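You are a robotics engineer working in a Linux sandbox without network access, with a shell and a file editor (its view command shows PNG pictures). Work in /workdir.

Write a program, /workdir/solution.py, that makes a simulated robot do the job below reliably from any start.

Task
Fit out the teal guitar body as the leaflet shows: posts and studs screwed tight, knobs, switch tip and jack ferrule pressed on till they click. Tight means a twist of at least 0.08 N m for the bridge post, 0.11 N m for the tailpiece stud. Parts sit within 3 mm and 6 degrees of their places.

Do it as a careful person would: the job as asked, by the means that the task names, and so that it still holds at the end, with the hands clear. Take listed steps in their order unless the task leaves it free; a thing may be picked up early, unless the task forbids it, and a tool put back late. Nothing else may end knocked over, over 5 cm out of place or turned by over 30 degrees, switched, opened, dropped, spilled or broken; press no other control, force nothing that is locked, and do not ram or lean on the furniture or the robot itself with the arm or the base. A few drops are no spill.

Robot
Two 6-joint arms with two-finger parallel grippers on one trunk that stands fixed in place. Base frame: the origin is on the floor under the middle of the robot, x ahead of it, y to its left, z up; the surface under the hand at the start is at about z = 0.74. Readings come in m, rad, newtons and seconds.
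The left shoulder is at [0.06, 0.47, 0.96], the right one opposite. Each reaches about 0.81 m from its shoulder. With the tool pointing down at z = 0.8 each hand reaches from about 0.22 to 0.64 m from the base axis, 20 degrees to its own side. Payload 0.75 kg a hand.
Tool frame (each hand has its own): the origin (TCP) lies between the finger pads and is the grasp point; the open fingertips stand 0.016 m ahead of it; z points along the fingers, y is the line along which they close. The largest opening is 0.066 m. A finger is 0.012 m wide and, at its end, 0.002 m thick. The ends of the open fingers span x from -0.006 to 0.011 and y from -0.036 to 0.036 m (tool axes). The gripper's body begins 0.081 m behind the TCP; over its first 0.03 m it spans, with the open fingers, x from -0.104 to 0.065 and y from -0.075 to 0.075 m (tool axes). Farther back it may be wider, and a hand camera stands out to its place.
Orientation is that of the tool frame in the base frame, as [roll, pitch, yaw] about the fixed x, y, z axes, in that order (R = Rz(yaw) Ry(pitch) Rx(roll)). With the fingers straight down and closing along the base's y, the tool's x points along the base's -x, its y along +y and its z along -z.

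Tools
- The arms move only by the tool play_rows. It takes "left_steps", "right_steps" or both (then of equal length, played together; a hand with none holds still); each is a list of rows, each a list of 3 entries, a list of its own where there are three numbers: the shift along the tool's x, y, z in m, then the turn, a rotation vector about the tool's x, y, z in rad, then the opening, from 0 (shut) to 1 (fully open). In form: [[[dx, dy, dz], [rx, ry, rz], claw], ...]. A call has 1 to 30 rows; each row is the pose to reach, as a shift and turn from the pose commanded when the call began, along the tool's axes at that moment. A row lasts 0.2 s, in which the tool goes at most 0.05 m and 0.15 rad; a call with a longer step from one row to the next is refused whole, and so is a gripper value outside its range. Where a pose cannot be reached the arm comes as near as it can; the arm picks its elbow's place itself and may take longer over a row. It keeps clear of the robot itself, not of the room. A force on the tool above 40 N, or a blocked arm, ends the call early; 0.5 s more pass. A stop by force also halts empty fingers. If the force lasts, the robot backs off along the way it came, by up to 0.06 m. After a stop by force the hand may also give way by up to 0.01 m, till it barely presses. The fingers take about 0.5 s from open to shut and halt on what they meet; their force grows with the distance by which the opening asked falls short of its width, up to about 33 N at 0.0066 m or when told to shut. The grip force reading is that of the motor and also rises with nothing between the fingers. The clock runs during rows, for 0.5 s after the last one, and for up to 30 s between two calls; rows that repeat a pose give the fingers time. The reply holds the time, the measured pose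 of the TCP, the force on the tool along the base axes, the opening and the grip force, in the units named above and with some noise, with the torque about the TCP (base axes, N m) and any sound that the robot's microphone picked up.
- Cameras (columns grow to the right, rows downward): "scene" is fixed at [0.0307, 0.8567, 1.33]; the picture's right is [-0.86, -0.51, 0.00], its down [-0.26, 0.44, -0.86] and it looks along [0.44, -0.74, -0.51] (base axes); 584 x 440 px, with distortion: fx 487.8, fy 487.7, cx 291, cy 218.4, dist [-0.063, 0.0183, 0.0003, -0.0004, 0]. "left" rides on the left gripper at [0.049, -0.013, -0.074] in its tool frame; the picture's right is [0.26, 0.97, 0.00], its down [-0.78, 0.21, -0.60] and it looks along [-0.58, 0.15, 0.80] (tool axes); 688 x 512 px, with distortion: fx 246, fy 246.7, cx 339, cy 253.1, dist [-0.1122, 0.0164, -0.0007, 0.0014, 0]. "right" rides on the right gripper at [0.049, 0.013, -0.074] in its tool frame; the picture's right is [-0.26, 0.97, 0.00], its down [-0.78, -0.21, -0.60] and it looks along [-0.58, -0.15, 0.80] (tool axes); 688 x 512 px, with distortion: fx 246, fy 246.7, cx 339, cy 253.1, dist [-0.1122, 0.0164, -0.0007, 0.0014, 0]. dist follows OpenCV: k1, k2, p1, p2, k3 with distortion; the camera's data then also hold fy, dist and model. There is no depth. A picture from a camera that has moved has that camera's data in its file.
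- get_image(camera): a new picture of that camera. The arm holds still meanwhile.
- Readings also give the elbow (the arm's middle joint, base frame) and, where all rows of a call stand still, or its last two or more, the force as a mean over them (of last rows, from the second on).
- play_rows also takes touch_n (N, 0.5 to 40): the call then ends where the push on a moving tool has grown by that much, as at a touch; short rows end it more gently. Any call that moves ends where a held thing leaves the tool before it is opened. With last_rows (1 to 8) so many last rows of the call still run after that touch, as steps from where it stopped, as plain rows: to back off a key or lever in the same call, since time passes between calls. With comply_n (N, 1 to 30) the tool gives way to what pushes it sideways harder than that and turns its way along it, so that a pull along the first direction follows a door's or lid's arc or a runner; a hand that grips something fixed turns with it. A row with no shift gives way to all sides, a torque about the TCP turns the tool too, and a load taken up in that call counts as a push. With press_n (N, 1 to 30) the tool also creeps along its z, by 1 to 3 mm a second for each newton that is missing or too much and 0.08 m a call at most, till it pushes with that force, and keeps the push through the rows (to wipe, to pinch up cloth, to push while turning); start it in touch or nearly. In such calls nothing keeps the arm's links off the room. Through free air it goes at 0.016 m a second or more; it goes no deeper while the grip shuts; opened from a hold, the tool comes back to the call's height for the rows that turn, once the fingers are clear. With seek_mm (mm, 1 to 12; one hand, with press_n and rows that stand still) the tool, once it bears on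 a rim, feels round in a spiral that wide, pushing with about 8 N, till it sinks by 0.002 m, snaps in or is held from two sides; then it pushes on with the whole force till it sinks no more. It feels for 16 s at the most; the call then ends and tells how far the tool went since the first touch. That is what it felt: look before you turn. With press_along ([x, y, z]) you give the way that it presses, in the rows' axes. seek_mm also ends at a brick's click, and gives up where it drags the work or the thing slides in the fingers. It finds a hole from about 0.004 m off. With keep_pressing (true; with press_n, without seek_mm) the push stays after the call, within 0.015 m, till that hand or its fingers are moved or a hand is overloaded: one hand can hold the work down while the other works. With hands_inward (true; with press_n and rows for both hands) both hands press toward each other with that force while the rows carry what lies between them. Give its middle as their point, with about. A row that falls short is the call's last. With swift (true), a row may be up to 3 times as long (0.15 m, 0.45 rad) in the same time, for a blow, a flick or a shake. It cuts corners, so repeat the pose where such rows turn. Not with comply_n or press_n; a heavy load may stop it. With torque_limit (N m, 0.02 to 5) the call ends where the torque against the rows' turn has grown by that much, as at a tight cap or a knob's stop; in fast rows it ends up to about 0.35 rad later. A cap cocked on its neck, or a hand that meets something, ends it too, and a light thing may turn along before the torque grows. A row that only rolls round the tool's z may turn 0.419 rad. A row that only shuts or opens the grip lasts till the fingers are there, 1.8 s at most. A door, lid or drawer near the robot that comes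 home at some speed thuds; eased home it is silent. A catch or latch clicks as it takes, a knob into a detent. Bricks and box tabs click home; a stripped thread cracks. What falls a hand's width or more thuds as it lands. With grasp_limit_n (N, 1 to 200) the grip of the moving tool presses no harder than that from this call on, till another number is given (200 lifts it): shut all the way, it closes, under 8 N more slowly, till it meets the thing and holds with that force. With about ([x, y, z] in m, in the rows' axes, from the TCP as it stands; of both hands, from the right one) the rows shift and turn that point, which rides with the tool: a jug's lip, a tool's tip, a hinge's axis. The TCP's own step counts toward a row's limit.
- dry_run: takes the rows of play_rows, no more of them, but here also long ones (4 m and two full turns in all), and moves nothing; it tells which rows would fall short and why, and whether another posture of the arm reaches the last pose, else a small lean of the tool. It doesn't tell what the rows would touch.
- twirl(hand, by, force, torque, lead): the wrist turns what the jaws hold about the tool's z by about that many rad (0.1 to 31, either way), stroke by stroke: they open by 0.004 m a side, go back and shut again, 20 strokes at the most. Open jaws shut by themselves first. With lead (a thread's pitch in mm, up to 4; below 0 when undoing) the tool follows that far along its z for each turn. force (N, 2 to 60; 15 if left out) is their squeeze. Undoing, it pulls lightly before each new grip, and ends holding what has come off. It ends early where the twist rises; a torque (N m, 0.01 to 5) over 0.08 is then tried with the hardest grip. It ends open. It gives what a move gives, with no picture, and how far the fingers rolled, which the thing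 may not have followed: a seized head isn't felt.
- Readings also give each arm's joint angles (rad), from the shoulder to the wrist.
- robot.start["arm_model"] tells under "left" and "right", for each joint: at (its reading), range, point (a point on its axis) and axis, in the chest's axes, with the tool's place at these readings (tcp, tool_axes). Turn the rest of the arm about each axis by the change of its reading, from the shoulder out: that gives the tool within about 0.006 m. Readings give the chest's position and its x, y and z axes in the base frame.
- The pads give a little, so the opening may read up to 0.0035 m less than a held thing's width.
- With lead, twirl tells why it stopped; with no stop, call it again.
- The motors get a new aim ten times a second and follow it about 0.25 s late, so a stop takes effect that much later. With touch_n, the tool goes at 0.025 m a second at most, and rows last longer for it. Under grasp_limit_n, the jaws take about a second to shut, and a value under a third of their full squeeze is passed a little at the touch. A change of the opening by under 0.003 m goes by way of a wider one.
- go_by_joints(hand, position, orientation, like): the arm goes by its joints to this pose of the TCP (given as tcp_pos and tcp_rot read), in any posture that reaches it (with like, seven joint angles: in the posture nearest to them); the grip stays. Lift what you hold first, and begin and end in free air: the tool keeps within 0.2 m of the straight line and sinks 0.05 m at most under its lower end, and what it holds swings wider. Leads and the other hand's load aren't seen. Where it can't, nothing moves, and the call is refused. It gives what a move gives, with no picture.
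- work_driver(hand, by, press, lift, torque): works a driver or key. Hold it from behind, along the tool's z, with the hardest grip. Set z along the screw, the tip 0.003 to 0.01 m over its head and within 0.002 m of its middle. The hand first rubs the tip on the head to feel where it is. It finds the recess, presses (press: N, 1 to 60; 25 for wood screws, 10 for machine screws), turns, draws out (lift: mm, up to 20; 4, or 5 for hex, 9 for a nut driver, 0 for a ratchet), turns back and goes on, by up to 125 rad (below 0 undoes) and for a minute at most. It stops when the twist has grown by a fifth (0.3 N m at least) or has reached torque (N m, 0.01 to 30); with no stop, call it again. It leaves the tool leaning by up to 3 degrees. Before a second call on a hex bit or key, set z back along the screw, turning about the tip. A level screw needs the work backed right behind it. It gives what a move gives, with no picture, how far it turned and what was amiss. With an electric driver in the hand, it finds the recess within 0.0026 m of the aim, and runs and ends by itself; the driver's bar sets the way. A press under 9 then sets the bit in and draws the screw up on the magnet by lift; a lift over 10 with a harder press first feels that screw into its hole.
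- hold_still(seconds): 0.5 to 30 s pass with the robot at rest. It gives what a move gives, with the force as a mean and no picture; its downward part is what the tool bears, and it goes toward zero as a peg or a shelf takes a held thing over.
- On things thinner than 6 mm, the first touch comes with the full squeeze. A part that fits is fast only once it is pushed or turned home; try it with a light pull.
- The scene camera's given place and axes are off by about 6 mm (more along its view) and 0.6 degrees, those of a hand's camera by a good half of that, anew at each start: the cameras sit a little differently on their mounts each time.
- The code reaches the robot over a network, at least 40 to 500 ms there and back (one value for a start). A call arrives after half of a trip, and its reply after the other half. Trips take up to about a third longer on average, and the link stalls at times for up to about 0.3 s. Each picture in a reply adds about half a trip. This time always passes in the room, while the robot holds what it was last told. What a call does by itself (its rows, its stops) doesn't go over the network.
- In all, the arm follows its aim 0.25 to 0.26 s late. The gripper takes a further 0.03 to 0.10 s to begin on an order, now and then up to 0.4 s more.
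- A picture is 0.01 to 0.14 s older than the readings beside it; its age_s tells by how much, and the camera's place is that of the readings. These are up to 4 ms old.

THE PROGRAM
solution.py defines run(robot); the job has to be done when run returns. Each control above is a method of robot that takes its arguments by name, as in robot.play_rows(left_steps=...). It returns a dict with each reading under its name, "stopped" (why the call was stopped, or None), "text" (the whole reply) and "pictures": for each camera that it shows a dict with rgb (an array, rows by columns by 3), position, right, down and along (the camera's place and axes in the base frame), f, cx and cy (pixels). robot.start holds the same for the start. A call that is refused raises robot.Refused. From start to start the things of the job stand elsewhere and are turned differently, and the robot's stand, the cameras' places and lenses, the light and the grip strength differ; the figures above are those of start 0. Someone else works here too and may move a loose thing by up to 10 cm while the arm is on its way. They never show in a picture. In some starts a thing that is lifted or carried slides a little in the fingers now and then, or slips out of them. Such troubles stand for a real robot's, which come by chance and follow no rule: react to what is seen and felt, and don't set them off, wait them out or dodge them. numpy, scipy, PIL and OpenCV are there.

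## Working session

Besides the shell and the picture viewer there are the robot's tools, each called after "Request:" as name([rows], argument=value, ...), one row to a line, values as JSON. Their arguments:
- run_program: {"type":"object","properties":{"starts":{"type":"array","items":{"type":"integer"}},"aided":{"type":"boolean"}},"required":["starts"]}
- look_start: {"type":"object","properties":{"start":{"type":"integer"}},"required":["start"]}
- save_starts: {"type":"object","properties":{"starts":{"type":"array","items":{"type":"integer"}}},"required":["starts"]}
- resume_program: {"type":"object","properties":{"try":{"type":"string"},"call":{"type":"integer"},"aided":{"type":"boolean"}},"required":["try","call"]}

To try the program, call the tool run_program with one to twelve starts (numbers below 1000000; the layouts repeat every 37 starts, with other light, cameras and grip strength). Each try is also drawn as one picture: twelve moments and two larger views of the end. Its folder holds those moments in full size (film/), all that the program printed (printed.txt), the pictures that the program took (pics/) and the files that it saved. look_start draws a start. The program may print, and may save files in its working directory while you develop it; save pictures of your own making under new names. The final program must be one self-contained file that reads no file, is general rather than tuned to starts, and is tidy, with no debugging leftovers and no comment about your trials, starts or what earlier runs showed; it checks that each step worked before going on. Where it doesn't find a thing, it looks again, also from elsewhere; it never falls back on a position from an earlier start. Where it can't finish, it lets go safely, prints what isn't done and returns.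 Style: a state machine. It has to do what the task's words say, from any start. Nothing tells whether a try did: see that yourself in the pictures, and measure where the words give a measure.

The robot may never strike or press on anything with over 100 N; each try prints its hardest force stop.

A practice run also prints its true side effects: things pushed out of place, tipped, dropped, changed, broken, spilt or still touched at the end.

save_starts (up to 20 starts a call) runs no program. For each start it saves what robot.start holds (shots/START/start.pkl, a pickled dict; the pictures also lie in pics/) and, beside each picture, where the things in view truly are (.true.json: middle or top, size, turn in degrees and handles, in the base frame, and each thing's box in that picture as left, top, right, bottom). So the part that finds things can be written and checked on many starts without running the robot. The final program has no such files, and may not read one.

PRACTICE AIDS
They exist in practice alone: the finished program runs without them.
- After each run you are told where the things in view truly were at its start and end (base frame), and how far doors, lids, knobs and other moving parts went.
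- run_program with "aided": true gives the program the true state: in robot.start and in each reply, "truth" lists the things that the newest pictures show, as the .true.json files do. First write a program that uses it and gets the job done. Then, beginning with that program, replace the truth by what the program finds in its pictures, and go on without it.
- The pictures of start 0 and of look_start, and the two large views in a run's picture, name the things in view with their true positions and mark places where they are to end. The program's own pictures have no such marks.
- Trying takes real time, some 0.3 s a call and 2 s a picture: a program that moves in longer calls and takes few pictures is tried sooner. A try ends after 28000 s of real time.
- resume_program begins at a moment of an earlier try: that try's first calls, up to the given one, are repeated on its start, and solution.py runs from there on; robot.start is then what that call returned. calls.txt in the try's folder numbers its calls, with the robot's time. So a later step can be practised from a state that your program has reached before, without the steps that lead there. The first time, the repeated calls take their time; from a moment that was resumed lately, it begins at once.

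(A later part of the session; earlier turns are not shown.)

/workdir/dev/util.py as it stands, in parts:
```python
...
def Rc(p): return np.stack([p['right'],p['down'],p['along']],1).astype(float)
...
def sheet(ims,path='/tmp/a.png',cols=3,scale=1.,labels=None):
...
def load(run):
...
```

```bash
mkdir -p /workdir/dev/src && cd /workdir/dev/src && cat > a_kin.py <<'EOF'
"""Fits out the guitar body in the order of its leaflet.

Everything is placed by sight: wire-frame models of the fingers, the body and the parts are fitted
to the edges in the hand cameras' pictures. The body doubles as the calibration target of the arms.
Poses are 4 x 4 matrices in metres; the models' own measures are given in millimetres.
"""
from dataclasses import dataclass, field

import cv2
import numpy as np
from scipy.interpolate import CubicSpline
from scipy.ndimage import gaussian_filter1d
from scipy.spatial.transform import Rotation

MM = 1e-3
UP = np.array([0.0, 0.0, 1.0])
norm = np.linalg.norm


# ---------------------------------------------------------------- poses

def rot_x(angle):
    c, s = np.cos(angle), np.sin(angle)
    return np.array([[1, 0, 0], [0, c, -s], [0, s, c]])


def rot_y(angle):
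    c, s = np.cos(angle), np.sin(angle)
    return np.array([[c, 0, s], [0, 1, 0], [-s, 0, c]])


def rot_z(angle):
    c, s = np.cos(angle), np.sin(angle)
    return np.array([[c, -s, 0], [s, c, 0], [0, 0, 1]])


def rot(vector):
    return cv2.Rodrigues(np.array(vector, float))[0]


def rot_vector(matrix):
    return Rotation.from_matrix(matrix).as_rotvec()


def frame(position=(0, 0, 0), axes=np.eye(3)):
    pose = np.eye(4)
    pose[:3, :3], pose[:3, 3] = axes, position
    return pose


def inverse(pose):
    return frame(-pose[:3, :3].T @ pose[:3, 3], pose[:3, :3].T)


def apply(pose, points):
    return points @ pose[:3, :3].T + pose[:3, 3]


def shifted(pose, shift):
    return frame(pose[:3, 3] + shift, pose[:3, :3])


def twisted(pose, twist, pivot=None):
    """The pose shifted by twist[:3] and turned by twist[3:] about the pivot, along the outer axes."""
    pivot = pose[:3, 3] if pivot is None else pivot
    turn = rot(twist[3:])
    return frame(turn @ (pose[:3, 3] - pivot) + pivot + twist[:3], turn @ pose[:3, :3])


def twist_between(first, second):
    return np.r_[second[:3, 3] - first[:3, 3], rot_vector(second[:3, :3] @ first[:3, :3].T)]


def wrapped(angle, period=2 * np.pi):
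    return (angle + period / 2) % period - period / 2


def yaw_of(pose):
    return np.arctan2(pose[1, 0], pose[0, 0])


def tilt_of(pose):
    return np.arccos(np.clip(pose[2, 2], -1, 1))


def apart(first, second):
    """The level distance between two poses."""
    return norm(first[:2, 3] - second[:2, 3])


# ---------------------------------------------------------------- kinematics

class Linkage:
    """One arm's six joints: waist, shoulder, elbow, forearm roll, wrist pitch, wrist roll."""

    TOOL = np.array([[0.0, 0, 1], [0, 1, 0], [-1, 0, 0]])
    UPPER, BEND, FORE, HAND = 0.30594, 0.1961, 0.3, 0.19973

    def __init__(self, shoulder):
        self.shoulder = np.array(shoulder, float)

    def chain(self, q):
        """The tool's pose, a point on each joint's axis, and the axes."""
        waist = rot_z(q[0])
        elbow = self.shoulder + waist @ rot_y(q[1] + self.BEND)[:, 2] * self.UPPER
        fore = waist @ rot_y(q[1] + q[2] - np.pi / 2)
        wrist = elbow + fore[:, 0] * self.FORE
        hand = fore @ rot_x(q[3]) @ rot_y(q[4])
        tool = frame(wrist + hand[:, 0] * self.HAND, hand @ rot_x(q[5]) @ self.TOOL)
        points = np.array([self.shoulder, self.shoulder, elbow, wrist, wrist, wrist])
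        return tool, points, np.array([UP, waist[:, 1], waist[:, 1], fore[:, 0], hand[:, 1], hand[:, 0]])

    def tool(self, q):
        return self.chain(q)[0]

    def jacobian(self, q):
        tool, points, axes = self.chain(q)
        return np.r_[np.cross(axes, tool[:3, 3] - points).T, axes.T]

    def stretch(self, pose):
        """The distance from the shoulder to the wrist."""
        return norm(pose[:3, 3] - pose[:3, 2] * self.HAND - self.shoulder)

    def joints(self, pose):
        wrist = pose[:3, 3] - pose[:3, 2] * self.HAND - self.shoulder
        upper, fore, span = self.UPPER, self.FORE, min(norm(wrist), self.UPPER + self.FORE - 1e-5)
        waist = np.arctan2(wrist[1], wrist[0])
        shoulder = (np.arccos(wrist[2] / norm(wrist)) - self.BEND
                    - np.arccos((upper ** 2 + span ** 2 - fore ** 2) / (2 * upper * span)))
        elbow = np.pi + self.BEND - np.arccos((upper ** 2 + fore ** 2 - span ** 2) / (2 * upper * fore))
        m = (rot_z(waist) @ rot_y(shoulder + elbow - np.pi / 2)).T @ pose[:3, :3] @ self.TOOL.T
        return np.array([waist, shoulder, elbow, np.arctan2(m[1, 0], -m[2, 0]),
                         np.arccos(np.clip(m[0, 0], -1, 1)), np.arctan2(m[0, 1], m[0, 2])])

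    def levers(self, q):
        """For each joint, the levers with which the weights of upper arm, forearm and hand turn it."""
        tool, points, axes = self.chain(q)
        links = np.array([points[2] - points[1], points[3] - points[2], tool[:3, 3] - points[3]])
        carried = np.arange(6)[:, None] <= np.array([1, 2, 5])
        return (np.outer(axes[:, 1], links[:, 0]) - np.outer(axes[:, 0], links[:, 1])) * carried


EOF
cat > b_vis.py <<'EOF'
# ---------------------------------------------------------------- pictures and edges

# A picture's channels are brightness, red against green, and yellow against blue. An edge may name
# the change of colour that is met on crossing it to its left (into a counter-clockwise loop).
CHANNELS = np.array([[1 / 3, 1 / 3, 1 / 3], [1, -1, 0], [0.5, 0.5, -1]], np.float32)
ANY, DARKER, BRIGHTER = np.zeros(3), np.array([-1.0, 0, 0]), np.array([1.0, 0, 0])
TEALER = np.array([-0.3, -0.8, -0.52])


class Shot:
    """A picture with its lens, the place of its camera and the pixels that the fingers leave free."""

    def __init__(self, picture):
        self.rgb = np.ascontiguousarray(picture["rgb"], np.uint8)
        self.image = self.rgb.astype(np.float32) @ CHANNELS.T
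        self.focal = np.array([picture["f"], picture.get("fy", picture["f"])], float)
        self.centre = np.array([picture["cx"], picture["cy"]], float)
        self.lens = np.array(picture.get("dist", np.zeros(5)), float)
        self.free = np.pad(np.ones(np.subtract(self.rgb.shape[:2], 6), np.uint8), 3)
        self.camera = np.eye(4)

    def pixels(self, local):
        """Projects points that are given in the camera's frame."""
        depth = np.maximum(local[..., 2], MM)
        x, y = local[..., 0] / depth, local[..., 1] / depth
        r = np.minimum(x * x + y * y, 6)
        k1, k2, p1, p2, k3 = self.lens
        gain = 1 + r * (k1 + r * (k2 + r * k3))
        u, v = np.clip(x, -3, 3), np.clip(y, -3, 3)
        return np.stack([x * gain + 2 * p1 * u * v + p2 * (r + 2 * u * u),
                         y * gain + p1 * (r + 2 * v * v) + 2 * p2 * u * v], -1) * self.focal + self.centre

    def project(self, points):
        return self.pixels((points - self.camera[:3, 3]) @ self.camera[:3, :3])

    def rays(self, pixels):
        matrix = np.array([[self.focal[0], 0, self.centre[0]], [0, self.focal[1], self.centre[1]], [0, 0, 1]])
        flat = cv2.undistortPointsIter(np.array(pixels, float).reshape(-1, 1, 2), matrix, self.lens,
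                                       None, None, (3, 30, 1e-6)).reshape(-1, 2)
        return np.c_[flat, np.ones(len(flat))] @ self.camera[:3, :3].T

    def on_level(self, pixels, height):
        rays = self.rays(pixels)
        return self.camera[:3, 3] + rays * ((height - self.camera[2, 3]) / np.minimum(rays[:, 2:], -1e-3))

    def shows(self, pixels):
        return sample(self.free, pixels, cv2.INTER_NEAREST) > 0

    def contour(self, points, tangents):
        """Pixels of edge points, their unit normals, and the length in pixels that each stands for."""
        pixels = self.project(points)
        along = (self.project(points + 0.1 * tangents) - pixels) * 10
        length = norm(along, axis=-1) + 1e-9
        return pixels, np.stack([along[..., 1], -along[..., 0]], -1) / length[..., None], length

    def find_edges(self, pixels, normals, changes, reach):
        """For each pixel the offset along its normal to the likeliest edge, and that edge's strength."""
        offsets = np.arange(-reach - 2, reach + 2.01, 0.5)
        across = pixels[:, None] + normals[:, None] * offsets[:, None]
        along = np.c_[-normals[:, 1], normals[:, 0]][:, None]
        profile = sum(sample(self.image, across + k * along, cv2.INTER_CUBIC) for k in (-1, 0, 1)) / 3
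        slope = 2 * gaussian_filter1d(profile, 1.2, axis=1, order=1)
        signed = np.maximum((slope * changes[:, None]).sum(2), 0)
        strength = np.where(changes.any(1)[:, None], signed, norm(slope, axis=2))
        before, here, after = strength[:, :-2], strength[:, 1:-1], strength[:, 2:]
        offsets = offsets[1:-1]
        nearness = np.exp(-0.8 * (offsets / reach) ** 2) * (abs(offsets) <= reach)
        score = np.sqrt(here) * (here >= before) * (here > after) * nearness
        best = np.arange(len(pixels)), score.argmax(1)
        a, b, c = before[best], here[best], after[best]
        fraction = np.clip(0.5 * (a - c) / (a - 2 * b + c - 1e-6), -0.5, 0.5)
        return offsets[best[1]] + 0.5 * fraction, b * (score[best] > 0)


def sample(image, pixels, method=cv2.INTER_LINEAR):
    """The image's values at an array of pixel positions."""
    flat = np.clip(pixels.reshape(-1, 2), -9, 2000).astype(np.float32)
    padded = np.pad(flat, ((0, 256 - len(flat) % 256), (0, 0))).reshape(-1, 256, 2)
    values = cv2.remap(image, padded, None, method, borderMode=cv2.BORDER_REPLICATE)
    return values.reshape(-1, *image.shape[2:])[:len(flat)].reshape(*pixels.shape[:-1], *image.shape[2:])


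class Shape:
    """A rigid thing as edges and upright solids.

    A row of the edge table holds a point, its tangent (as long as the spacing), a colour change and a weight.
    """

    RAY_STEPS = np.array([0.8, 1.6, 2.6, 4, 5.5, 7, 9, 11, 13.5, 16, 19, 23, 28, 34, 42]) * MM

    def __init__(self, spacing=1.5):
        self.spacing = spacing
        self.table = np.zeros((0, 10))
        self.cones, self.boxes, self.windows = [], [], []
        self.corners = np.zeros((0, 3))

    @staticmethod
    def rows(points, tangents, weight, change=ANY):
        count = len(points)
        return np.c_[points * MM, np.broadcast_to(tangents * MM, (count, 3)),
                     np.tile(change, (count, 1)), np.full(count, float(weight))][:count * (weight > 0)]

    def line_rows(self, start, end, weight, change=ANY):
        start, end = np.array(start, float), np.array(end, float)
        count = max(2, round(norm(end - start) / self.spacing))
        shares = (np.arange(count)[:, None] + 0.8) / (count + 0.6)
        return self.rows(start + shares * (end - start), (end - start) / count, weight, change)

    def line(self, start, end, weight=1.0, change=ANY):
        self.table = np.r_[self.table, self.line_rows(start, end, weight, change)]
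        return self

    def loop(self, corners, z, weight=1.0, change=ANY):
        for start, end in zip(corners, np.roll(corners, -1, 0)):
            self.line((*start, z), (*end, z), weight, change)
        return self

    def circle(self, radius, z, at=(0, 0), weight=1.0, change=ANY):
        count = max(12, round(2 * np.pi * radius / min(self.spacing, 2)))
        angles = np.arange(count) * 2 * np.pi / count
        ring = radius * np.c_[np.cos(angles), np.sin(angles), 0 * angles]
        tangents = np.cross(UP, ring) * 2 * np.pi / count
        self.table = np.r_[self.table, self.rows(ring + (*at, z), tangents, weight, change)]
        self.corners = np.r_[self.corners, (ring + (*at, z)) * MM]
        return self

    def cone(self, radii, heights, at=(0, 0), weights=(1, 1, 1)):
        """The weights are those of the lower rim, the sides and the upper rim."""
        radii = np.broadcast_to(radii, 2)
        self.cones.append((*at, *radii, *heights, weights[1]))
        return self.circle(radii[0], heights[0], at, weights[0]).circle(radii[1], heights[1], at, weights[2])

    def box(self, size, heights, at=(0, 0), weights=(1, 1, 1)):
        corners = rectangle(size, at)
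        self.boxes.append((*at, size[0] / 2, size[1] / 2, *heights))
        for corner in corners:
            self.line((*corner, heights[0]), (*corner, heights[1]), weights[1])
            self.corners = np.r_[self.corners, np.array([(*corner, z) for z in heights]) * MM]
        return self.loop(corners, heights[0], weights[0]).loop(corners, heights[1], weights[2])

    def holds(self, points, margin=-0.15):
        """Whether points lie in the solid, grown by a margin in mm."""
        x, y, z = np.moveaxis(points / MM, -1, 0)
        inside = np.zeros(x.shape, bool)
        for cx, cy, r0, r1, z0, z1, _ in self.cones:
            radius = r0 + (r1 - r0) * (z - z0) / (z1 - z0) + margin
            inside |= (z > z0 - margin) & (z < z1 + margin) & (np.hypot(x - cx, y - cy) < radius)
        for cx, cy, hx, hy, z0, z1 in self.boxes:
            inside |= ((z > z0 - margin) & (z < z1 + margin)
                       & (abs(x - cx) < hx + margin) & (abs(y - cy) < hy + margin))
        for hx, hy in self.windows:
            inside &= (abs(x) > hx - margin) | (abs(y) > hy - margin)
        return inside

    def hides(self, points, eye, margin=-0.15):
        towards = (eye - points) / norm(eye - points, axis=1, keepdims=True)
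        return self.holds(points[:, None] + towards[:, None] * self.RAY_STEPS[:, None], margin).any(1)

    def outlines(self, eye):
        """The sides of the cones as they appear from the eye."""
        rows = []
        for cx, cy, r0, r1, z0, z1, weight in self.cones:
            ex, ey, ez = eye / MM - (cx, cy, z0)
            cosine = (r0 + (r1 - r0) * ez / (z1 - z0)) / (np.hypot(ex, ey) + 1e-6)
            for side in (-1, 1) if abs(cosine) < 1 and weight else ():
                angle = np.arctan2(ey, ex) + side * np.arccos(cosine)
                c, s = np.cos(angle), np.sin(angle)
                rows.append(self.line_rows((cx + r0 * c, cy + r0 * s, z0), (cx + r1 * c, cy + r1 * s, z1), weight))
        return rows

    def edges(self, eye):
        table = np.concatenate([self.table] + self.outlines(eye))
        return table[~self.hides(table[:, :3], eye)]


def rectangle(size, at=(0, 0)):
    return np.array([[1, 1], [-1, 1], [-1, -1], [1, -1]]) * np.divide(size, 2) + at


@dataclass
class Fit:
    pose: np.ndarray
    support: float = 0.0        # the share of the model's visible edges that the picture confirms
    length: float = 0.0         # the length of those visible edges in pixels
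    information: np.ndarray = field(default_factory=lambda: np.zeros((6, 6)))


def visible_edges(shot, shape, pose):
    """Points, pixels, normals, colour changes and weights of the edges that the shot should show."""
    table = shape.edges(apply(inverse(pose), shot.camera[:3, 3]))
    points = apply(pose, table[:, :3])
    pixels, normals, length = shot.contour(points, table[:, 3:6] @ pose[:3, :3].T)
    keep = shot.shows(pixels)
    weights = table[:, 9] * np.minimum(length, 6) / 4
    return points[keep], pixels[keep], normals[keep], table[keep, 6:9], weights[keep]


def fit_shape(shots, shape, pose, prior, reaches=(5, 3, 2, 1.5), pivot=None):
    """Moves the shape onto the edges in the shots. The prior is the information about its first pose."""
    pivot = pose[:3, 3] if pivot is None else pivot
    twist, result = np.zeros(6), Fit(pose)
    for reach in reaches:
        now, rows = twisted(pose, twist, pivot), []
        for shot in shots:
            points, pixels, normals, changes, weights = visible_edges(shot, shape, now)
            if len(points):
                offsets, strength = shot.find_edges(pixels, normals, changes, reach)
                moved = shot.project(points[:, None] + np.eye(3) * 1e-5) - pixels[:, None]
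                slope = (moved * normals[:, None]).sum(2) / 1e-5
                rows.append(np.c_[slope, np.cross(points - pivot - twist[:3], slope), offsets, weights, strength])
        if not rows:
            return Fit(pose)
        rows = np.concatenate(rows)
        slopes, offsets, weights = rows[:, :6], rows[:, 6], rows[:, 7]
        clear = rows[:, 8] ** 3 / (rows[:, 8] ** 3 + 5 ** 3)
        step, spread = np.zeros(6), 0.3 * reach
        for width in (4 * spread, 2 * spread, spread, spread):
            trust = weights * clear / (1 + ((offsets - slopes @ step) / width) ** 2) ** 1.5
            information = (slopes.T * trust) @ slopes / spread ** 2
            step = np.linalg.solve(information + prior, (slopes.T * trust) @ offsets / spread ** 2 - prior @ twist)
        twist = twist + step
        confirmed = clear * np.exp(-((offsets - slopes @ step) / 0.9) ** 2)
        result = Fit(twisted(pose, twist, pivot), confirmed @ weights / weights.sum(), 4 * weights.sum(), information)
    return result


def looseness(shifts_mm, turns_deg, axes=np.eye(3)):
    """The information matrix of a pose that is uncertain by so much along and about the axes."""
    both = np.kron(np.eye(2), axes)
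    spread = np.r_[np.broadcast_to(shifts_mm, 3) * MM, np.radians(np.broadcast_to(turns_deg, 3))]
    return both @ np.diag(1 / np.maximum(spread, 1e-6) ** 2) @ both.T


# ---------------------------------------------------------------- the fingers

FINGERTIP = 16 * MM
# Convex pieces of the finger on the +y side, in mm from its pad's tip line.
FINGER_PIECES = [np.array(piece, float) for piece in (
    [(4.9, -0.2, 16), (-4.9, -0.2, 16), (4.9, 1.9, 16), (-4.9, 1.9, 16), (-29.5, 6.7, -52), (-28, 7, -57),
     (18.5, 4.3, -38), (15.6, 26, -38), (-20, 26, -52)],
    [(x, y, z) for y in (4.5, 25.5) for x, z in ((18.5, -37.5), (22.8, -41), (24.3, -46), (23, -52), (18, -57))],
    [(x, y, z) for x in (-17, 18.5) for y in (6.5, 26) for z in (-55, -72)])]


def finger_shape(gap):
    shape, pad = Shape(spacing=2.5), np.array([0, gap / MM / 2, 0])
    for start, end in (((4.87, -0.17, 16), (-4.87, -0.17, 16)), ((-4.87, -0.17, 16), (-23.2, 4.96, -34.4)),
                       ((11.6, 17.1, -18.2), (4.87, 1.9, 16))):
        shape.line(pad + start, pad + end, change=DARKER)
        shape.line((pad + end) * (1, -1, 1), (pad + start) * (1, -1, 1), change=DARKER)
    return shape


def blank(shot, points, border=3):
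    """Marks the pixels behind a convex cloud of points as hidden."""
    hull = cv2.convexHull(np.clip(shot.project(points), -3000, 3000).round().astype(np.int32))
    cv2.fillConvexPoly(shot.free, hull, 0)
    cv2.polylines(shot.free, [hull], True, 0, 2 * border)


def blank_fingers(shot, tool, gap):
    shares = np.linspace(0, 1, 9)[:, None, None, None]
    for side in (1, -1):
        for piece in FINGER_PIECES:
            corners = apply(tool, (piece * MM + (0, gap / 2, 0)) * (1, side, 1))
            blank(shot, (shares * corners[:, None] + (1 - shares) * corners[None]).reshape(-1, 3), 2)
    shot.free[int(0.88 * len(shot.free)):] = 0


EOF
cat > c_body.py <<'EOF'
# ---------------------------------------------------------------- the guitar body

# The body's frame: the origin lies on its face between the bridge posts, x points to the neck.
BODY_THICKNESS = 45 * MM
POST_HOLES = [(0, 37), (0, -37)]
STUD_HOLES = [(-48, 41), (-48, -41)]
JACK_HOLE = (-133.5, -50)
VOLUME_POTS = [(-6, -90), (-37, -130)]
TONE_POTS = [(-80, -85), (-98, -124)]
GUARD_PINS = [(50.5, -69.5), (159.5, -74.5)]
SWITCH = (191, 87)
CAVITIES = [(53, 0), (138, 0)]
BODY_OUTLINE = [
    (246, 41), (236, 43), (226, 47), (225, 54), (232, 63), (250, 75), (268, 85), (274, 96), (268, 109), (250, 119), (225, 124), (200, 123), (170, 117), (140, 104), (120, 97), (103, 95), (85, 97), (60, 109), (30, 128), (0, 143), (-40, 152), (-80, 146), (-110, 127), (-135, 97), (-152, 58), (-161, 15), (-162, -25), (-158, -65), (-146, -103), (-125, -133), (-95, -152), (-50, -160), (-10, -155), (25, -139), (55, -117), (75, -106), (97, -103), (120, -106), (150, -114), (185, -123), (215, -125), (240, -120), (254, -108), (250, -94), (230, -82), (210, -68), (201, -53), (207, -43), (225, -41), (245, -40)]


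EOF
cd .. && cat > common.py <<'EOF'
import glob
from util import *
for f in sorted(glob.glob('/workdir/dev/src/*.py')): exec(compile(open(f).read(),f,'exec'))
np.set_printoptions(linewidth=200,suppress=True,precision=2)
def read_pose(r,h): return frame(r[h+'_tcp_pos'],Rotation.from_euler('xyz',r[h+'_tcp_rot']).as_matrix())
def draw(shot,items,scale=2,crop=None,mask=False):
    im=shot.rgb.copy()
    if mask: im[shot.free==0]=im[shot.free==0]//2+np.array([60,0,0],np.uint8)
    x0,y0=0,0
    if crop is not None:
        x0,y0,x1,y1=[int(v) for v in crop]; im=np.pad(im,((400,400),(400,400),(0,0)))[y0+400:y1+400,x0+400:x1+400]
    im=np.ascontiguousarray(cv2.resize(im,None,fx=scale,fy=scale,interpolation=cv2.INTER_CUBIC))
    for k,(shape,pose) in enumerate(items):
        for u,v in visible_edges(shot,shape,pose)[1]:
            cv2.circle(im,(int(round(((u-x0+.5)*scale-.5)*16)),int(round(((v-y0+.5)*scale-.5)*16))),10 if scale>1.5 else 4,[(255,0,0),(0,255,0),(255,0,255),(0,0,255)][k%4],-1,cv2.LINE_AA,4)
    return im
EOF
cat > body1.py <<'EOF'
from common import *
from scipy.optimize import least_squares
from scipy.sparse import lil_matrix
PAR=dict(py=37,sx=-48,sy=41,jx=-133.5,jy=-50,cx=-6,cy=-90,ax=-37,ay=-130,bx=-80,by=-85,dx=-98,dy=-124,p1x=50.5,p1y=-69.5,p2x=159.5,p2y=-74.5,swx=191,swy=87,c1=53,c2=138,cw=39.5,cl=71.5,
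 pro=6,pri=3.5,sro=6,sri=3.8,jro=9,jri=6,rz=0.3,nut=6.3,nuth=2,nuta=0.52,shr=3,shh=14,pinr=2,pinh=6,swr=5.5,swh=3,lvr=1.8,lvh=16,nx=177,ny=27.5,rho=4)
def make(p,outline):
    class B(Shape):
        def outlines(s,eye):
            d=eye/MM-s.rim; out=(d*s.out).sum(1); v=np.c_[out,d[:,2]+p['rho']]; v/=norm(v,axis=1,keepdims=True)
            pts=s.rim+s.out*(v[:,1:]-1)*p['rho']+UP*(-v[:,:1]-1)*p['rho']
            r=s.rows(pts,s.tan,.3,TEALER); r[:,9]*=out<-3
            return Shape.outlines(s,eye)+[r]
    b=B(3)
    t=np.r_[0,np.cumsum(norm(np.diff(BODY_OUTLINE,axis=0),axis=1))]; sp=CubicSpline(t,outline); u=np.arange(0,t[-1],5.)
    b.rim=np.c_[sp(u),0*u]; b.tan=np.c_[sp(u,1),0*u]*5; b.out=np.cross(b.tan,UP)/norm(b.tan,axis=1,keepdims=True)
    for at,ro,ri in [((0,p['py']),'pro','pri'),((0,-p['py']),'pro','pri'),((p['sx'],p['sy']),'sro','sri'),((p['sx'],-p['sy']),'sro','sri'),((p['jx'],p['jy']),'jro','jri')]:
        for r,ch in((p[ro],np.array([.8,.5,.33])),(p[ri],DARKER)):
            a=np.arange(16)*np.pi/8; ring=r*np.c_[np.cos(a),np.sin(a),0*a]; b.table=np.r_[b.table,b.rows(ring+(*at,p['rz']),np.cross(UP,ring)*np.pi/8,1,ch)]
    def ln(a,c,n,w,ch=ANY):
        a=np.array(a,float);c=np.array(c,float); b.table=np.r_[b.table,b.rows(a+(c-a)*((np.arange(n)[:,None]+.8)/(n+.6)),(c-a)/n,w,ch)]
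    for c in('c1','c2'):
        R=rectangle((p['cw'],p['cl']),(p[c],0))
        for i in range(4): ln((*R[i],0),(*R[(i+1)%4],0),(12,20)[i%2],1)
    ln((240,p['ny'],0),(p['nx'],p['ny'],0),15,1); ln((p['nx'],p['ny'],0),(p['nx'],-p['ny'],0),15,1); ln((p['nx'],-p['ny'],0),(240,-p['ny'],0),15,1)
    b.spacing=100
    def cone(r,h,at,w):
        b.cones.append((*at,r,r,*h,w[1]))
        for z,ww in zip(h,w[::2]):
            a=np.arange(12)*np.pi/6; ring=r*np.c_[np.cos(a),np.sin(a),0*a]; b.table=np.r_[b.table,b.rows(ring+(*at,z),np.cross(UP,ring)*np.pi/6,ww)]
    for k in 'abcd':
        at=(p[k+'x'],p[k+'y']); a=np.arange(7)*np.pi/3+p['nuta']; H=p['nut']*np.c_[np.cos(a),np.sin(a)]+at
        for i in range(6): ln((*H[i],p['nuth']),(*H[i+1],p['nuth']),3,.7)
        cone(p['shr'],(p['nuth'],p['shh']),at,(.5,1,.5))
    for k in('p1','p2'): cone(p['pinr'],(0,p['pinh']),(p[k+'x'],p[k+'y']),(.5,1,.5))
    cone(p['swr'],(0,p['swh']),(p['swx'],p['swy']),(.3,0,1)); cone(p['lvr'],(p['swh'],p['lvh']),(p['swx'],p['swy']),(0,1,.5))
    return b
if __name__=='__main__':
    body=make(PAR,BODY_OUTLINE)
    gx,gy=np.meshgrid(np.arange(-220,330,6.),np.arange(-220,220,6.)); G=np.c_[gx.ravel(),gy.ravel()]
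    sd=np.array([cv2.pointPolygonTest(np.array(BODY_OUTLINE,np.float32),tuple(g),True) for g in G])
    hole=(abs(G[:,1])<40)&(G[:,0]>28); keep=(sd>-40)&~hole; G=np.c_[G,0*sd][keep]*MM; sg=np.sign(sd[keep])
    out=[];ims=[];lab=[]
    for st in(1,2,3,5,6,8):
        P=load(f'008_start{st}')[1]
        for h,s in(('left',1),('right',-1)):
            Q=[p for p in P if p['hand']==h]
            p=Q[2]; S=Shot(p); S.camera=inverse(read_pose(p['before'],h))@frame(p['position'],Rc(p))
            u,_,v=np.linalg.svd(S.camera[:3,:3]); S.camera[:3,:3]=u@v
            f=fit_shape([S],finger_shape(.066),np.eye(4),looseness(5,.22),(30,20,12,7,4,2,1.5),S.camera[:3,3]); mount=inverse(f.pose)@S.camera
            print(st,h,(mount[:3,3]-S.camera[:3,3])/MM,round(f.support,2))
            B=None
            for p in [p for p in Q if p['tag']=='body']+[p for p in Q if p['tag']=='survey'][:3]+[p for p in Q if p['tag']=='finger'][:1]:
                S=Shot(p); T=read_pose(p['before'],h); S.camera=T@mount; blank_fingers(S,T,p['before'][h+'_finger_gap'])
                teal=np.where(S.free,np.where((S.image[...,1]<-8)&(S.image[...,2]<0),1,-1),0).astype(np.float32)
                c=np.array([.47,.07,-np.pi/2]) if B is None else B
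                for stp,n in (((.015,.015,.05),6),((.006,.006,.02),3),((.002,.002,.007),3))[0 if B is None else 1:]:
                    best=None
                    for a in range(-n,n+1):
                        d=np.array([(i*stp[0],j*stp[1],0) for i in range(-n,n+1) for j in range(-n,n+1)])
                        W=apply(frame((c[0],c[1],.785),rot_z(c[2]+a*stp[2])),G[::3]); sc=sample(teal,S.project(W[None]+d[:,None]))@sg[::3]
                        if best is None or sc.max()>best[0]: best=(sc.max(),c+d[sc.argmax()]+[0,0,a*stp[2]])
                    c=best[1]
                if B is None: B=c
                f=fit_shape([S],body,frame((c[0],c[1],.785),rot_z(c[2])),looseness(10,4),(16,12,9,6,4,3,2,1.5))
                print('   ',p['tag'],round(f.support,2),int(f.length),f.pose[:3,3]/MM,np.degrees(yaw_of(f.pose)).round(1),np.degrees(tilt_of(f.pose)).round(1)) if st<3 else 0
                out.append(dict(st=st,h=h,S=S,T=T,mount=mount,f=f,tag=p['tag'],before=p['before']))
    pickle.dump([dict(o,S=dict(o['S'].__dict__,image=None),f=o['f'].__dict__) for o in out],open('bodyviews.pkl','wb'))
    print(np.array([o['f'].support for o in out]).reshape(12,-1))
    sheet([draw(o['S'],[(body,o['f'].pose)],1.3,mask=True) for o in [out[i] for i in(20,22,24,31)]],cols=2)
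EOF
time python3 body1.py
```

```text
1 left [-7.9  -0.67  6.86] 0.98
    body 0.53 766 [463.29  63.79 788.66] -92.2 1.6
    body 0.69 1186 [463.38  66.7  785.6 ] -92.5 1.1
    body 0.59 1227 [458.15  68.13 785.79] -92.4 1.8
    body 0.62 1217 [463.4   72.03 785.5 ] -92.2 1.6
    body 0.52 766 [461.22  70.21 786.38] -92.9 0.6
    body 0.59 1075 [465.39  70.67 786.35] -91.7 2.3
    survey 0.23 160 [447.99  80.29 797.8 ] -97.6 7.8
    survey 0.15 585 [463.15  87.75 786.18] -92.8 0.9
    survey 0.13 161 [468.52  85.28 787.7 ] -93.1 1.1
    finger 0.13 156 [442.68  89.24 784.27] -95.5 1.6
1 right [ 0.84  3.26 -4.61] 0.99
    body 0.74 781 [472.13  69.74 779.21] -90.0 1.2
    body 0.74 942 [469.96  74.68 776.11] -90.6 1.5
    body 0.44 1367 [465.52  69.62 778.7 ] -90.3 0.9
    body 0.7 1205 [469.29  70.41 778.6 ] -90.1 1.6
    body 0.42 1428 [464.02  70.97 778.19] -89.5 1.3
    body 0.66 719 [471.36  76.75 779.73] -90.3 1.3
    survey 0.26 61 [452.61  42.46 785.67] -87.7 2.8
    survey 0.45 510 [463.01  63.32 779.45] -88.7 11.0
    survey 0.51 423 [468.6   55.86 762.37] -90.5 5.6
    finger 0.52 21 [464.54  43.43 784.24] -85.7 0.9
2 left [-0.89  1.48 -1.16] 0.99
    body 0.72 932 [478.9  172.31 791.59] -88.0 4.3
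    body 0.71 1145 [475.85 169.28 785.  ] -87.8 4.3
    body 0.57 1279 [465.88 168.22 787.57] -88.6 5.5
    body 0.33 1272 [473.92 179.03 774.73] -85.9 4.6
    body 0.28 1039 [481.42 157.85 790.46] -91.7 1.4
    body 0.65 1251 [469.29 174.48 782.24] -88.1 4.6
    survey 0.76 264 [480.49 183.19 790.15] -88.9 3.6
    survey 0.73 823 [481.29 183.13 778.73] -88.6 4.1
    survey 0.77 715 [483.34 179.6  768.87] -88.2 4.6
    finger 0.26 590 [472.29 185.51 780.66] -90.3 2.0
2 right [ 0.05 -1.12  1.44] 0.99
    body 0.7 668 [481.21 151.49 762.19] -91.9 4.1
    body 0.77 728 [477.62 164.08 761.87] -92.3 3.6
    body 0.64 828 [473.12 166.1  762.19] -91.6 3.6
    body 0.79 873 [477.87 158.56 763.59] -91.5 4.0
    body 0.27 1072 [463.73 150.05 777.34] -93.2 1.0
    body 0.68 374 [485.28 166.64 766.66] -92.6 3.7
    survey 0.26 22 [450.03 104.94 783.9 ] -88.0 0.6
    survey 0.49 326 [472.02 115.86 795.15] -91.2 8.9
    survey 0.72 103 [479.26 137.43 786.31] -94.8 3.2
    finger 0.0 0 [446. 104. 785.] -96.8 0.0
3 left [-4.3  -3.27  5.98] 0.97
3 right [ 2.51 -1.15 -1.34] 0.99
5 left [-0.41 -2.96 -4.  ] 0.98
5 right [ 3.59 -4.47 -6.59] 0.99
6 left [-3.77 -2.08  3.51] 0.99
6 right [-5.42 -1.03  3.12] 0.97
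8 left [-0.72 -0.32 -6.18] 0.99
8 right [-3.9   0.34  3.02] 0.99
[[0.53 0.69 0.59 0.62 0.52 0.59 0.23 0.15 0.13 0.13]
 [0.74 0.74 0.44 0.7  0.42 0.66 0.26 0.45 0.51 0.52]
 [0.72 0.71 0.57 0.33 0.28 0.65 0.76 0.73 0.77 0.26]
 [0.7  0.77 0.64 0.79 0.27 0.68 0.26 0.49 0.72 0.  ]
 [0.58 0.71 0.58 0.33 0.15 0.55 0.2  0.15 0.02  nan]
 [0.74 0.71 0.7  0.69 0.7  0.34 0.25 0.48 0.4  0.25]
 [0.7  0.7  0.54 0.68 0.28 0.65 0.61 0.81 0.75 0.12]
 [0.71 0.75 0.61 0.54 0.77 0.64 0.28 0.46 0.51 0.  ]
 [0.64 0.71 0.59 0.69 0.21 0.59 0.66 0.12 0.69 0.19]
 [0.7  0.72 0.62 0.74 0.26 0.49 0.17 0.43 0.78 0.  ]
 [0.62 0.69 0.25 0.2  0.21 0.59 0.17 0.15 0.03 0.02]
 [0.73 0.7  0.7  0.67 0.71 0.75 0.4  0.49 0.79 0.98]]/workdir/dev/src/b_vis.py:223: RuntimeWarning: invalid value encountered in scalar divide
  result = Fit(twisted(pose, twist, pivot), confirmed @ weights / weights.sum(), 4 * weights.sum(), information)

real	0m28.724s
user	0m26.985s
sys	0m2.063s
```

View /tmp/a.png

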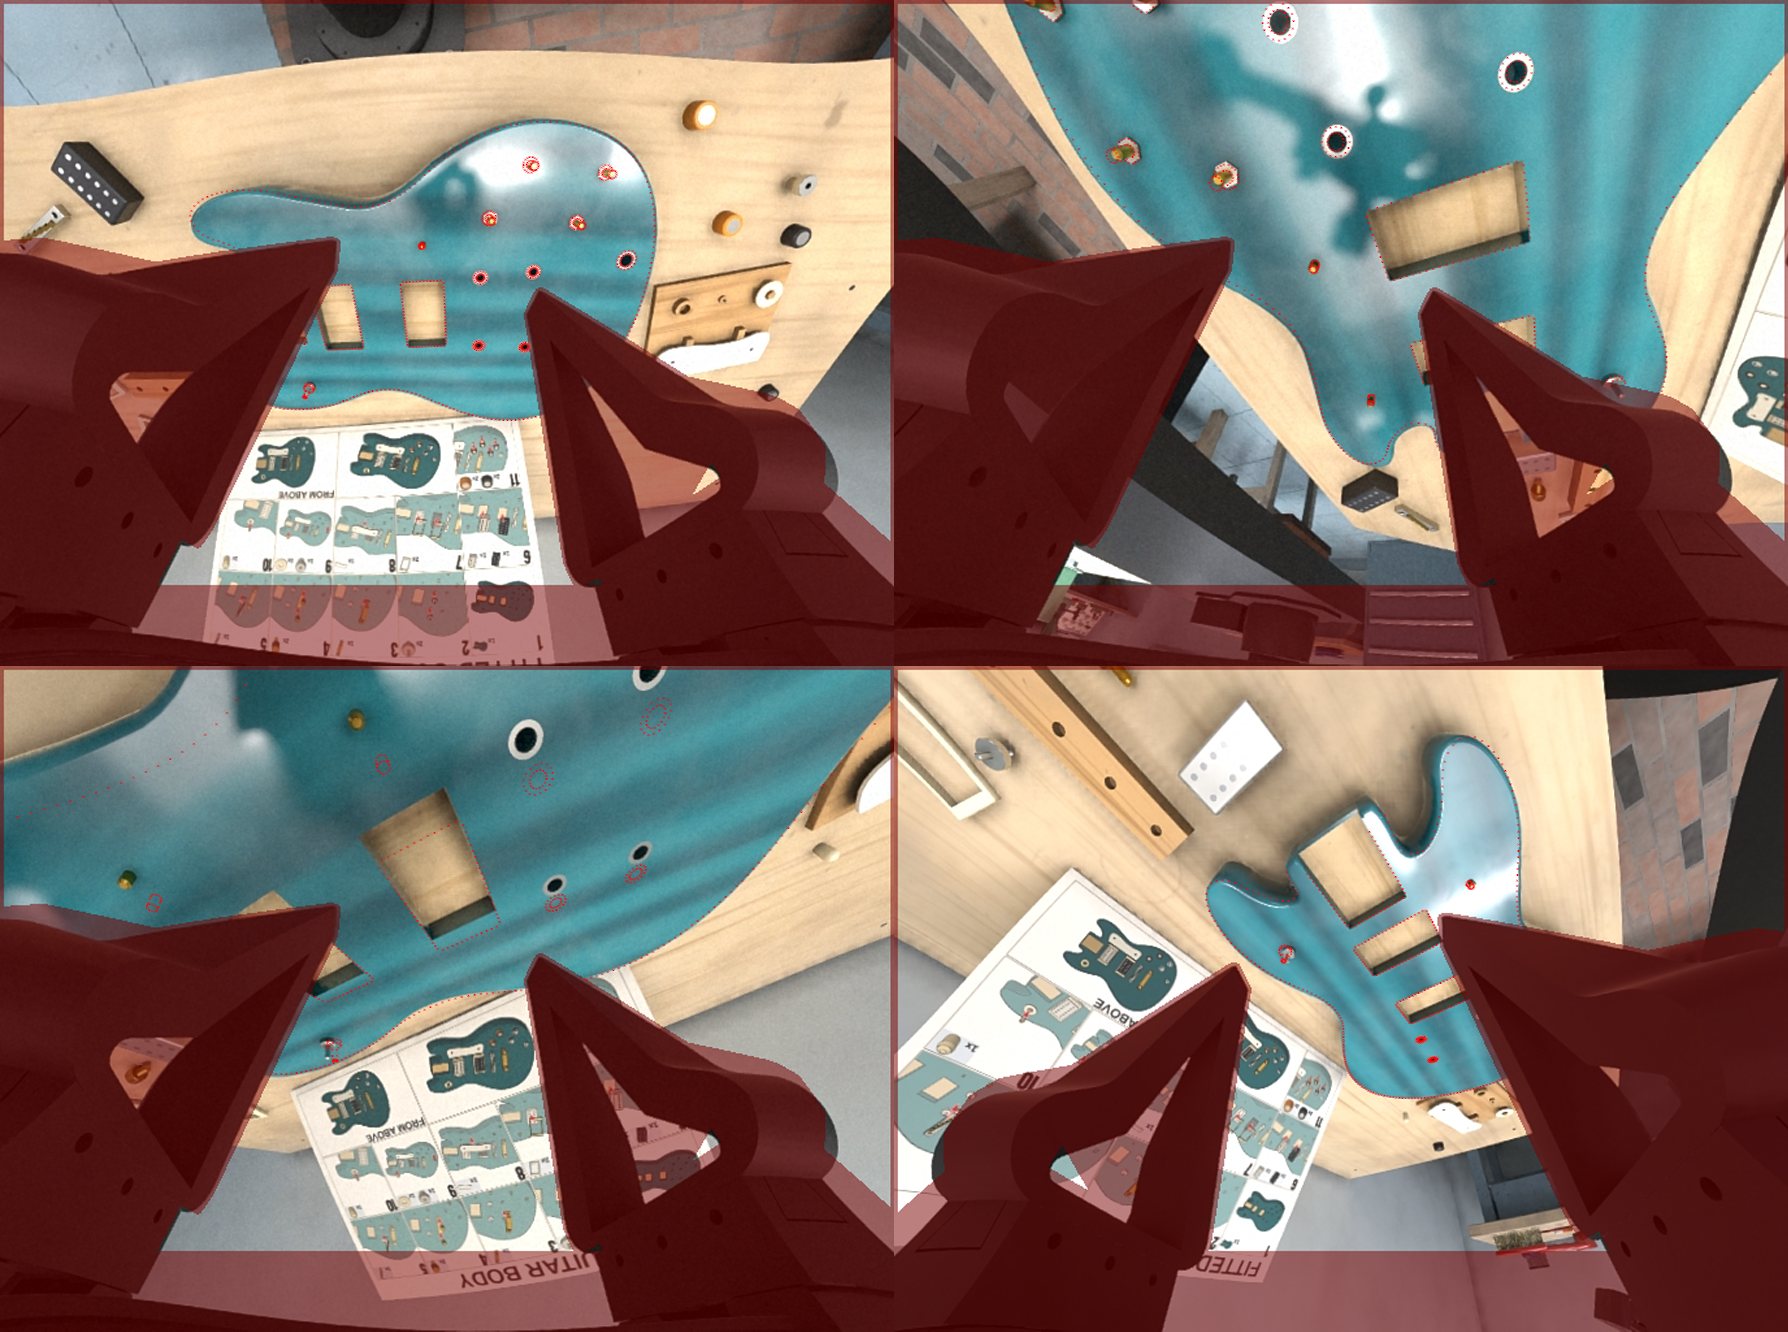

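```bash
cd /workdir; ls; ls dev dev/src runs; wc -l dev/src/*.py dev/*.py
```

```text
dev
pics
runs
shots
solution.py
start0
dev:
ba0.py
ba1.py
body1.py
bodyviews.pkl
common.py
e1.py
e2.py
e3.py
e4.py
fing.py
fing2.py
kin.py
lib0.py
poses005.pkl
src
util.py
vis0.py

dev/src:
a_kin.py
b_vis.py
c_body.py

runs:
002_start1
003_start0
004_start0
005_start0
006_start0
006_start1
007_start0
007_start1
008_start1
008_start2
008_start3
008_start5
008_start6
008_start8
  142 dev/src/a_kin.py
  269 dev/src/b_vis.py
   16 dev/src/c_body.py
   30 dev/ba0.py
   19 dev/ba1.py
   69 dev/body1.py
   16 dev/common.py
   34 dev/e1.py
   24 dev/e2.py
   10 dev/e3.py
   35 dev/e4.py
   26 dev/fing.py
   43 dev/fing2.py
   38 dev/kin.py
   49 dev/lib0.py
   30 dev/util.py
   29 dev/vis0.py
  879 total
```

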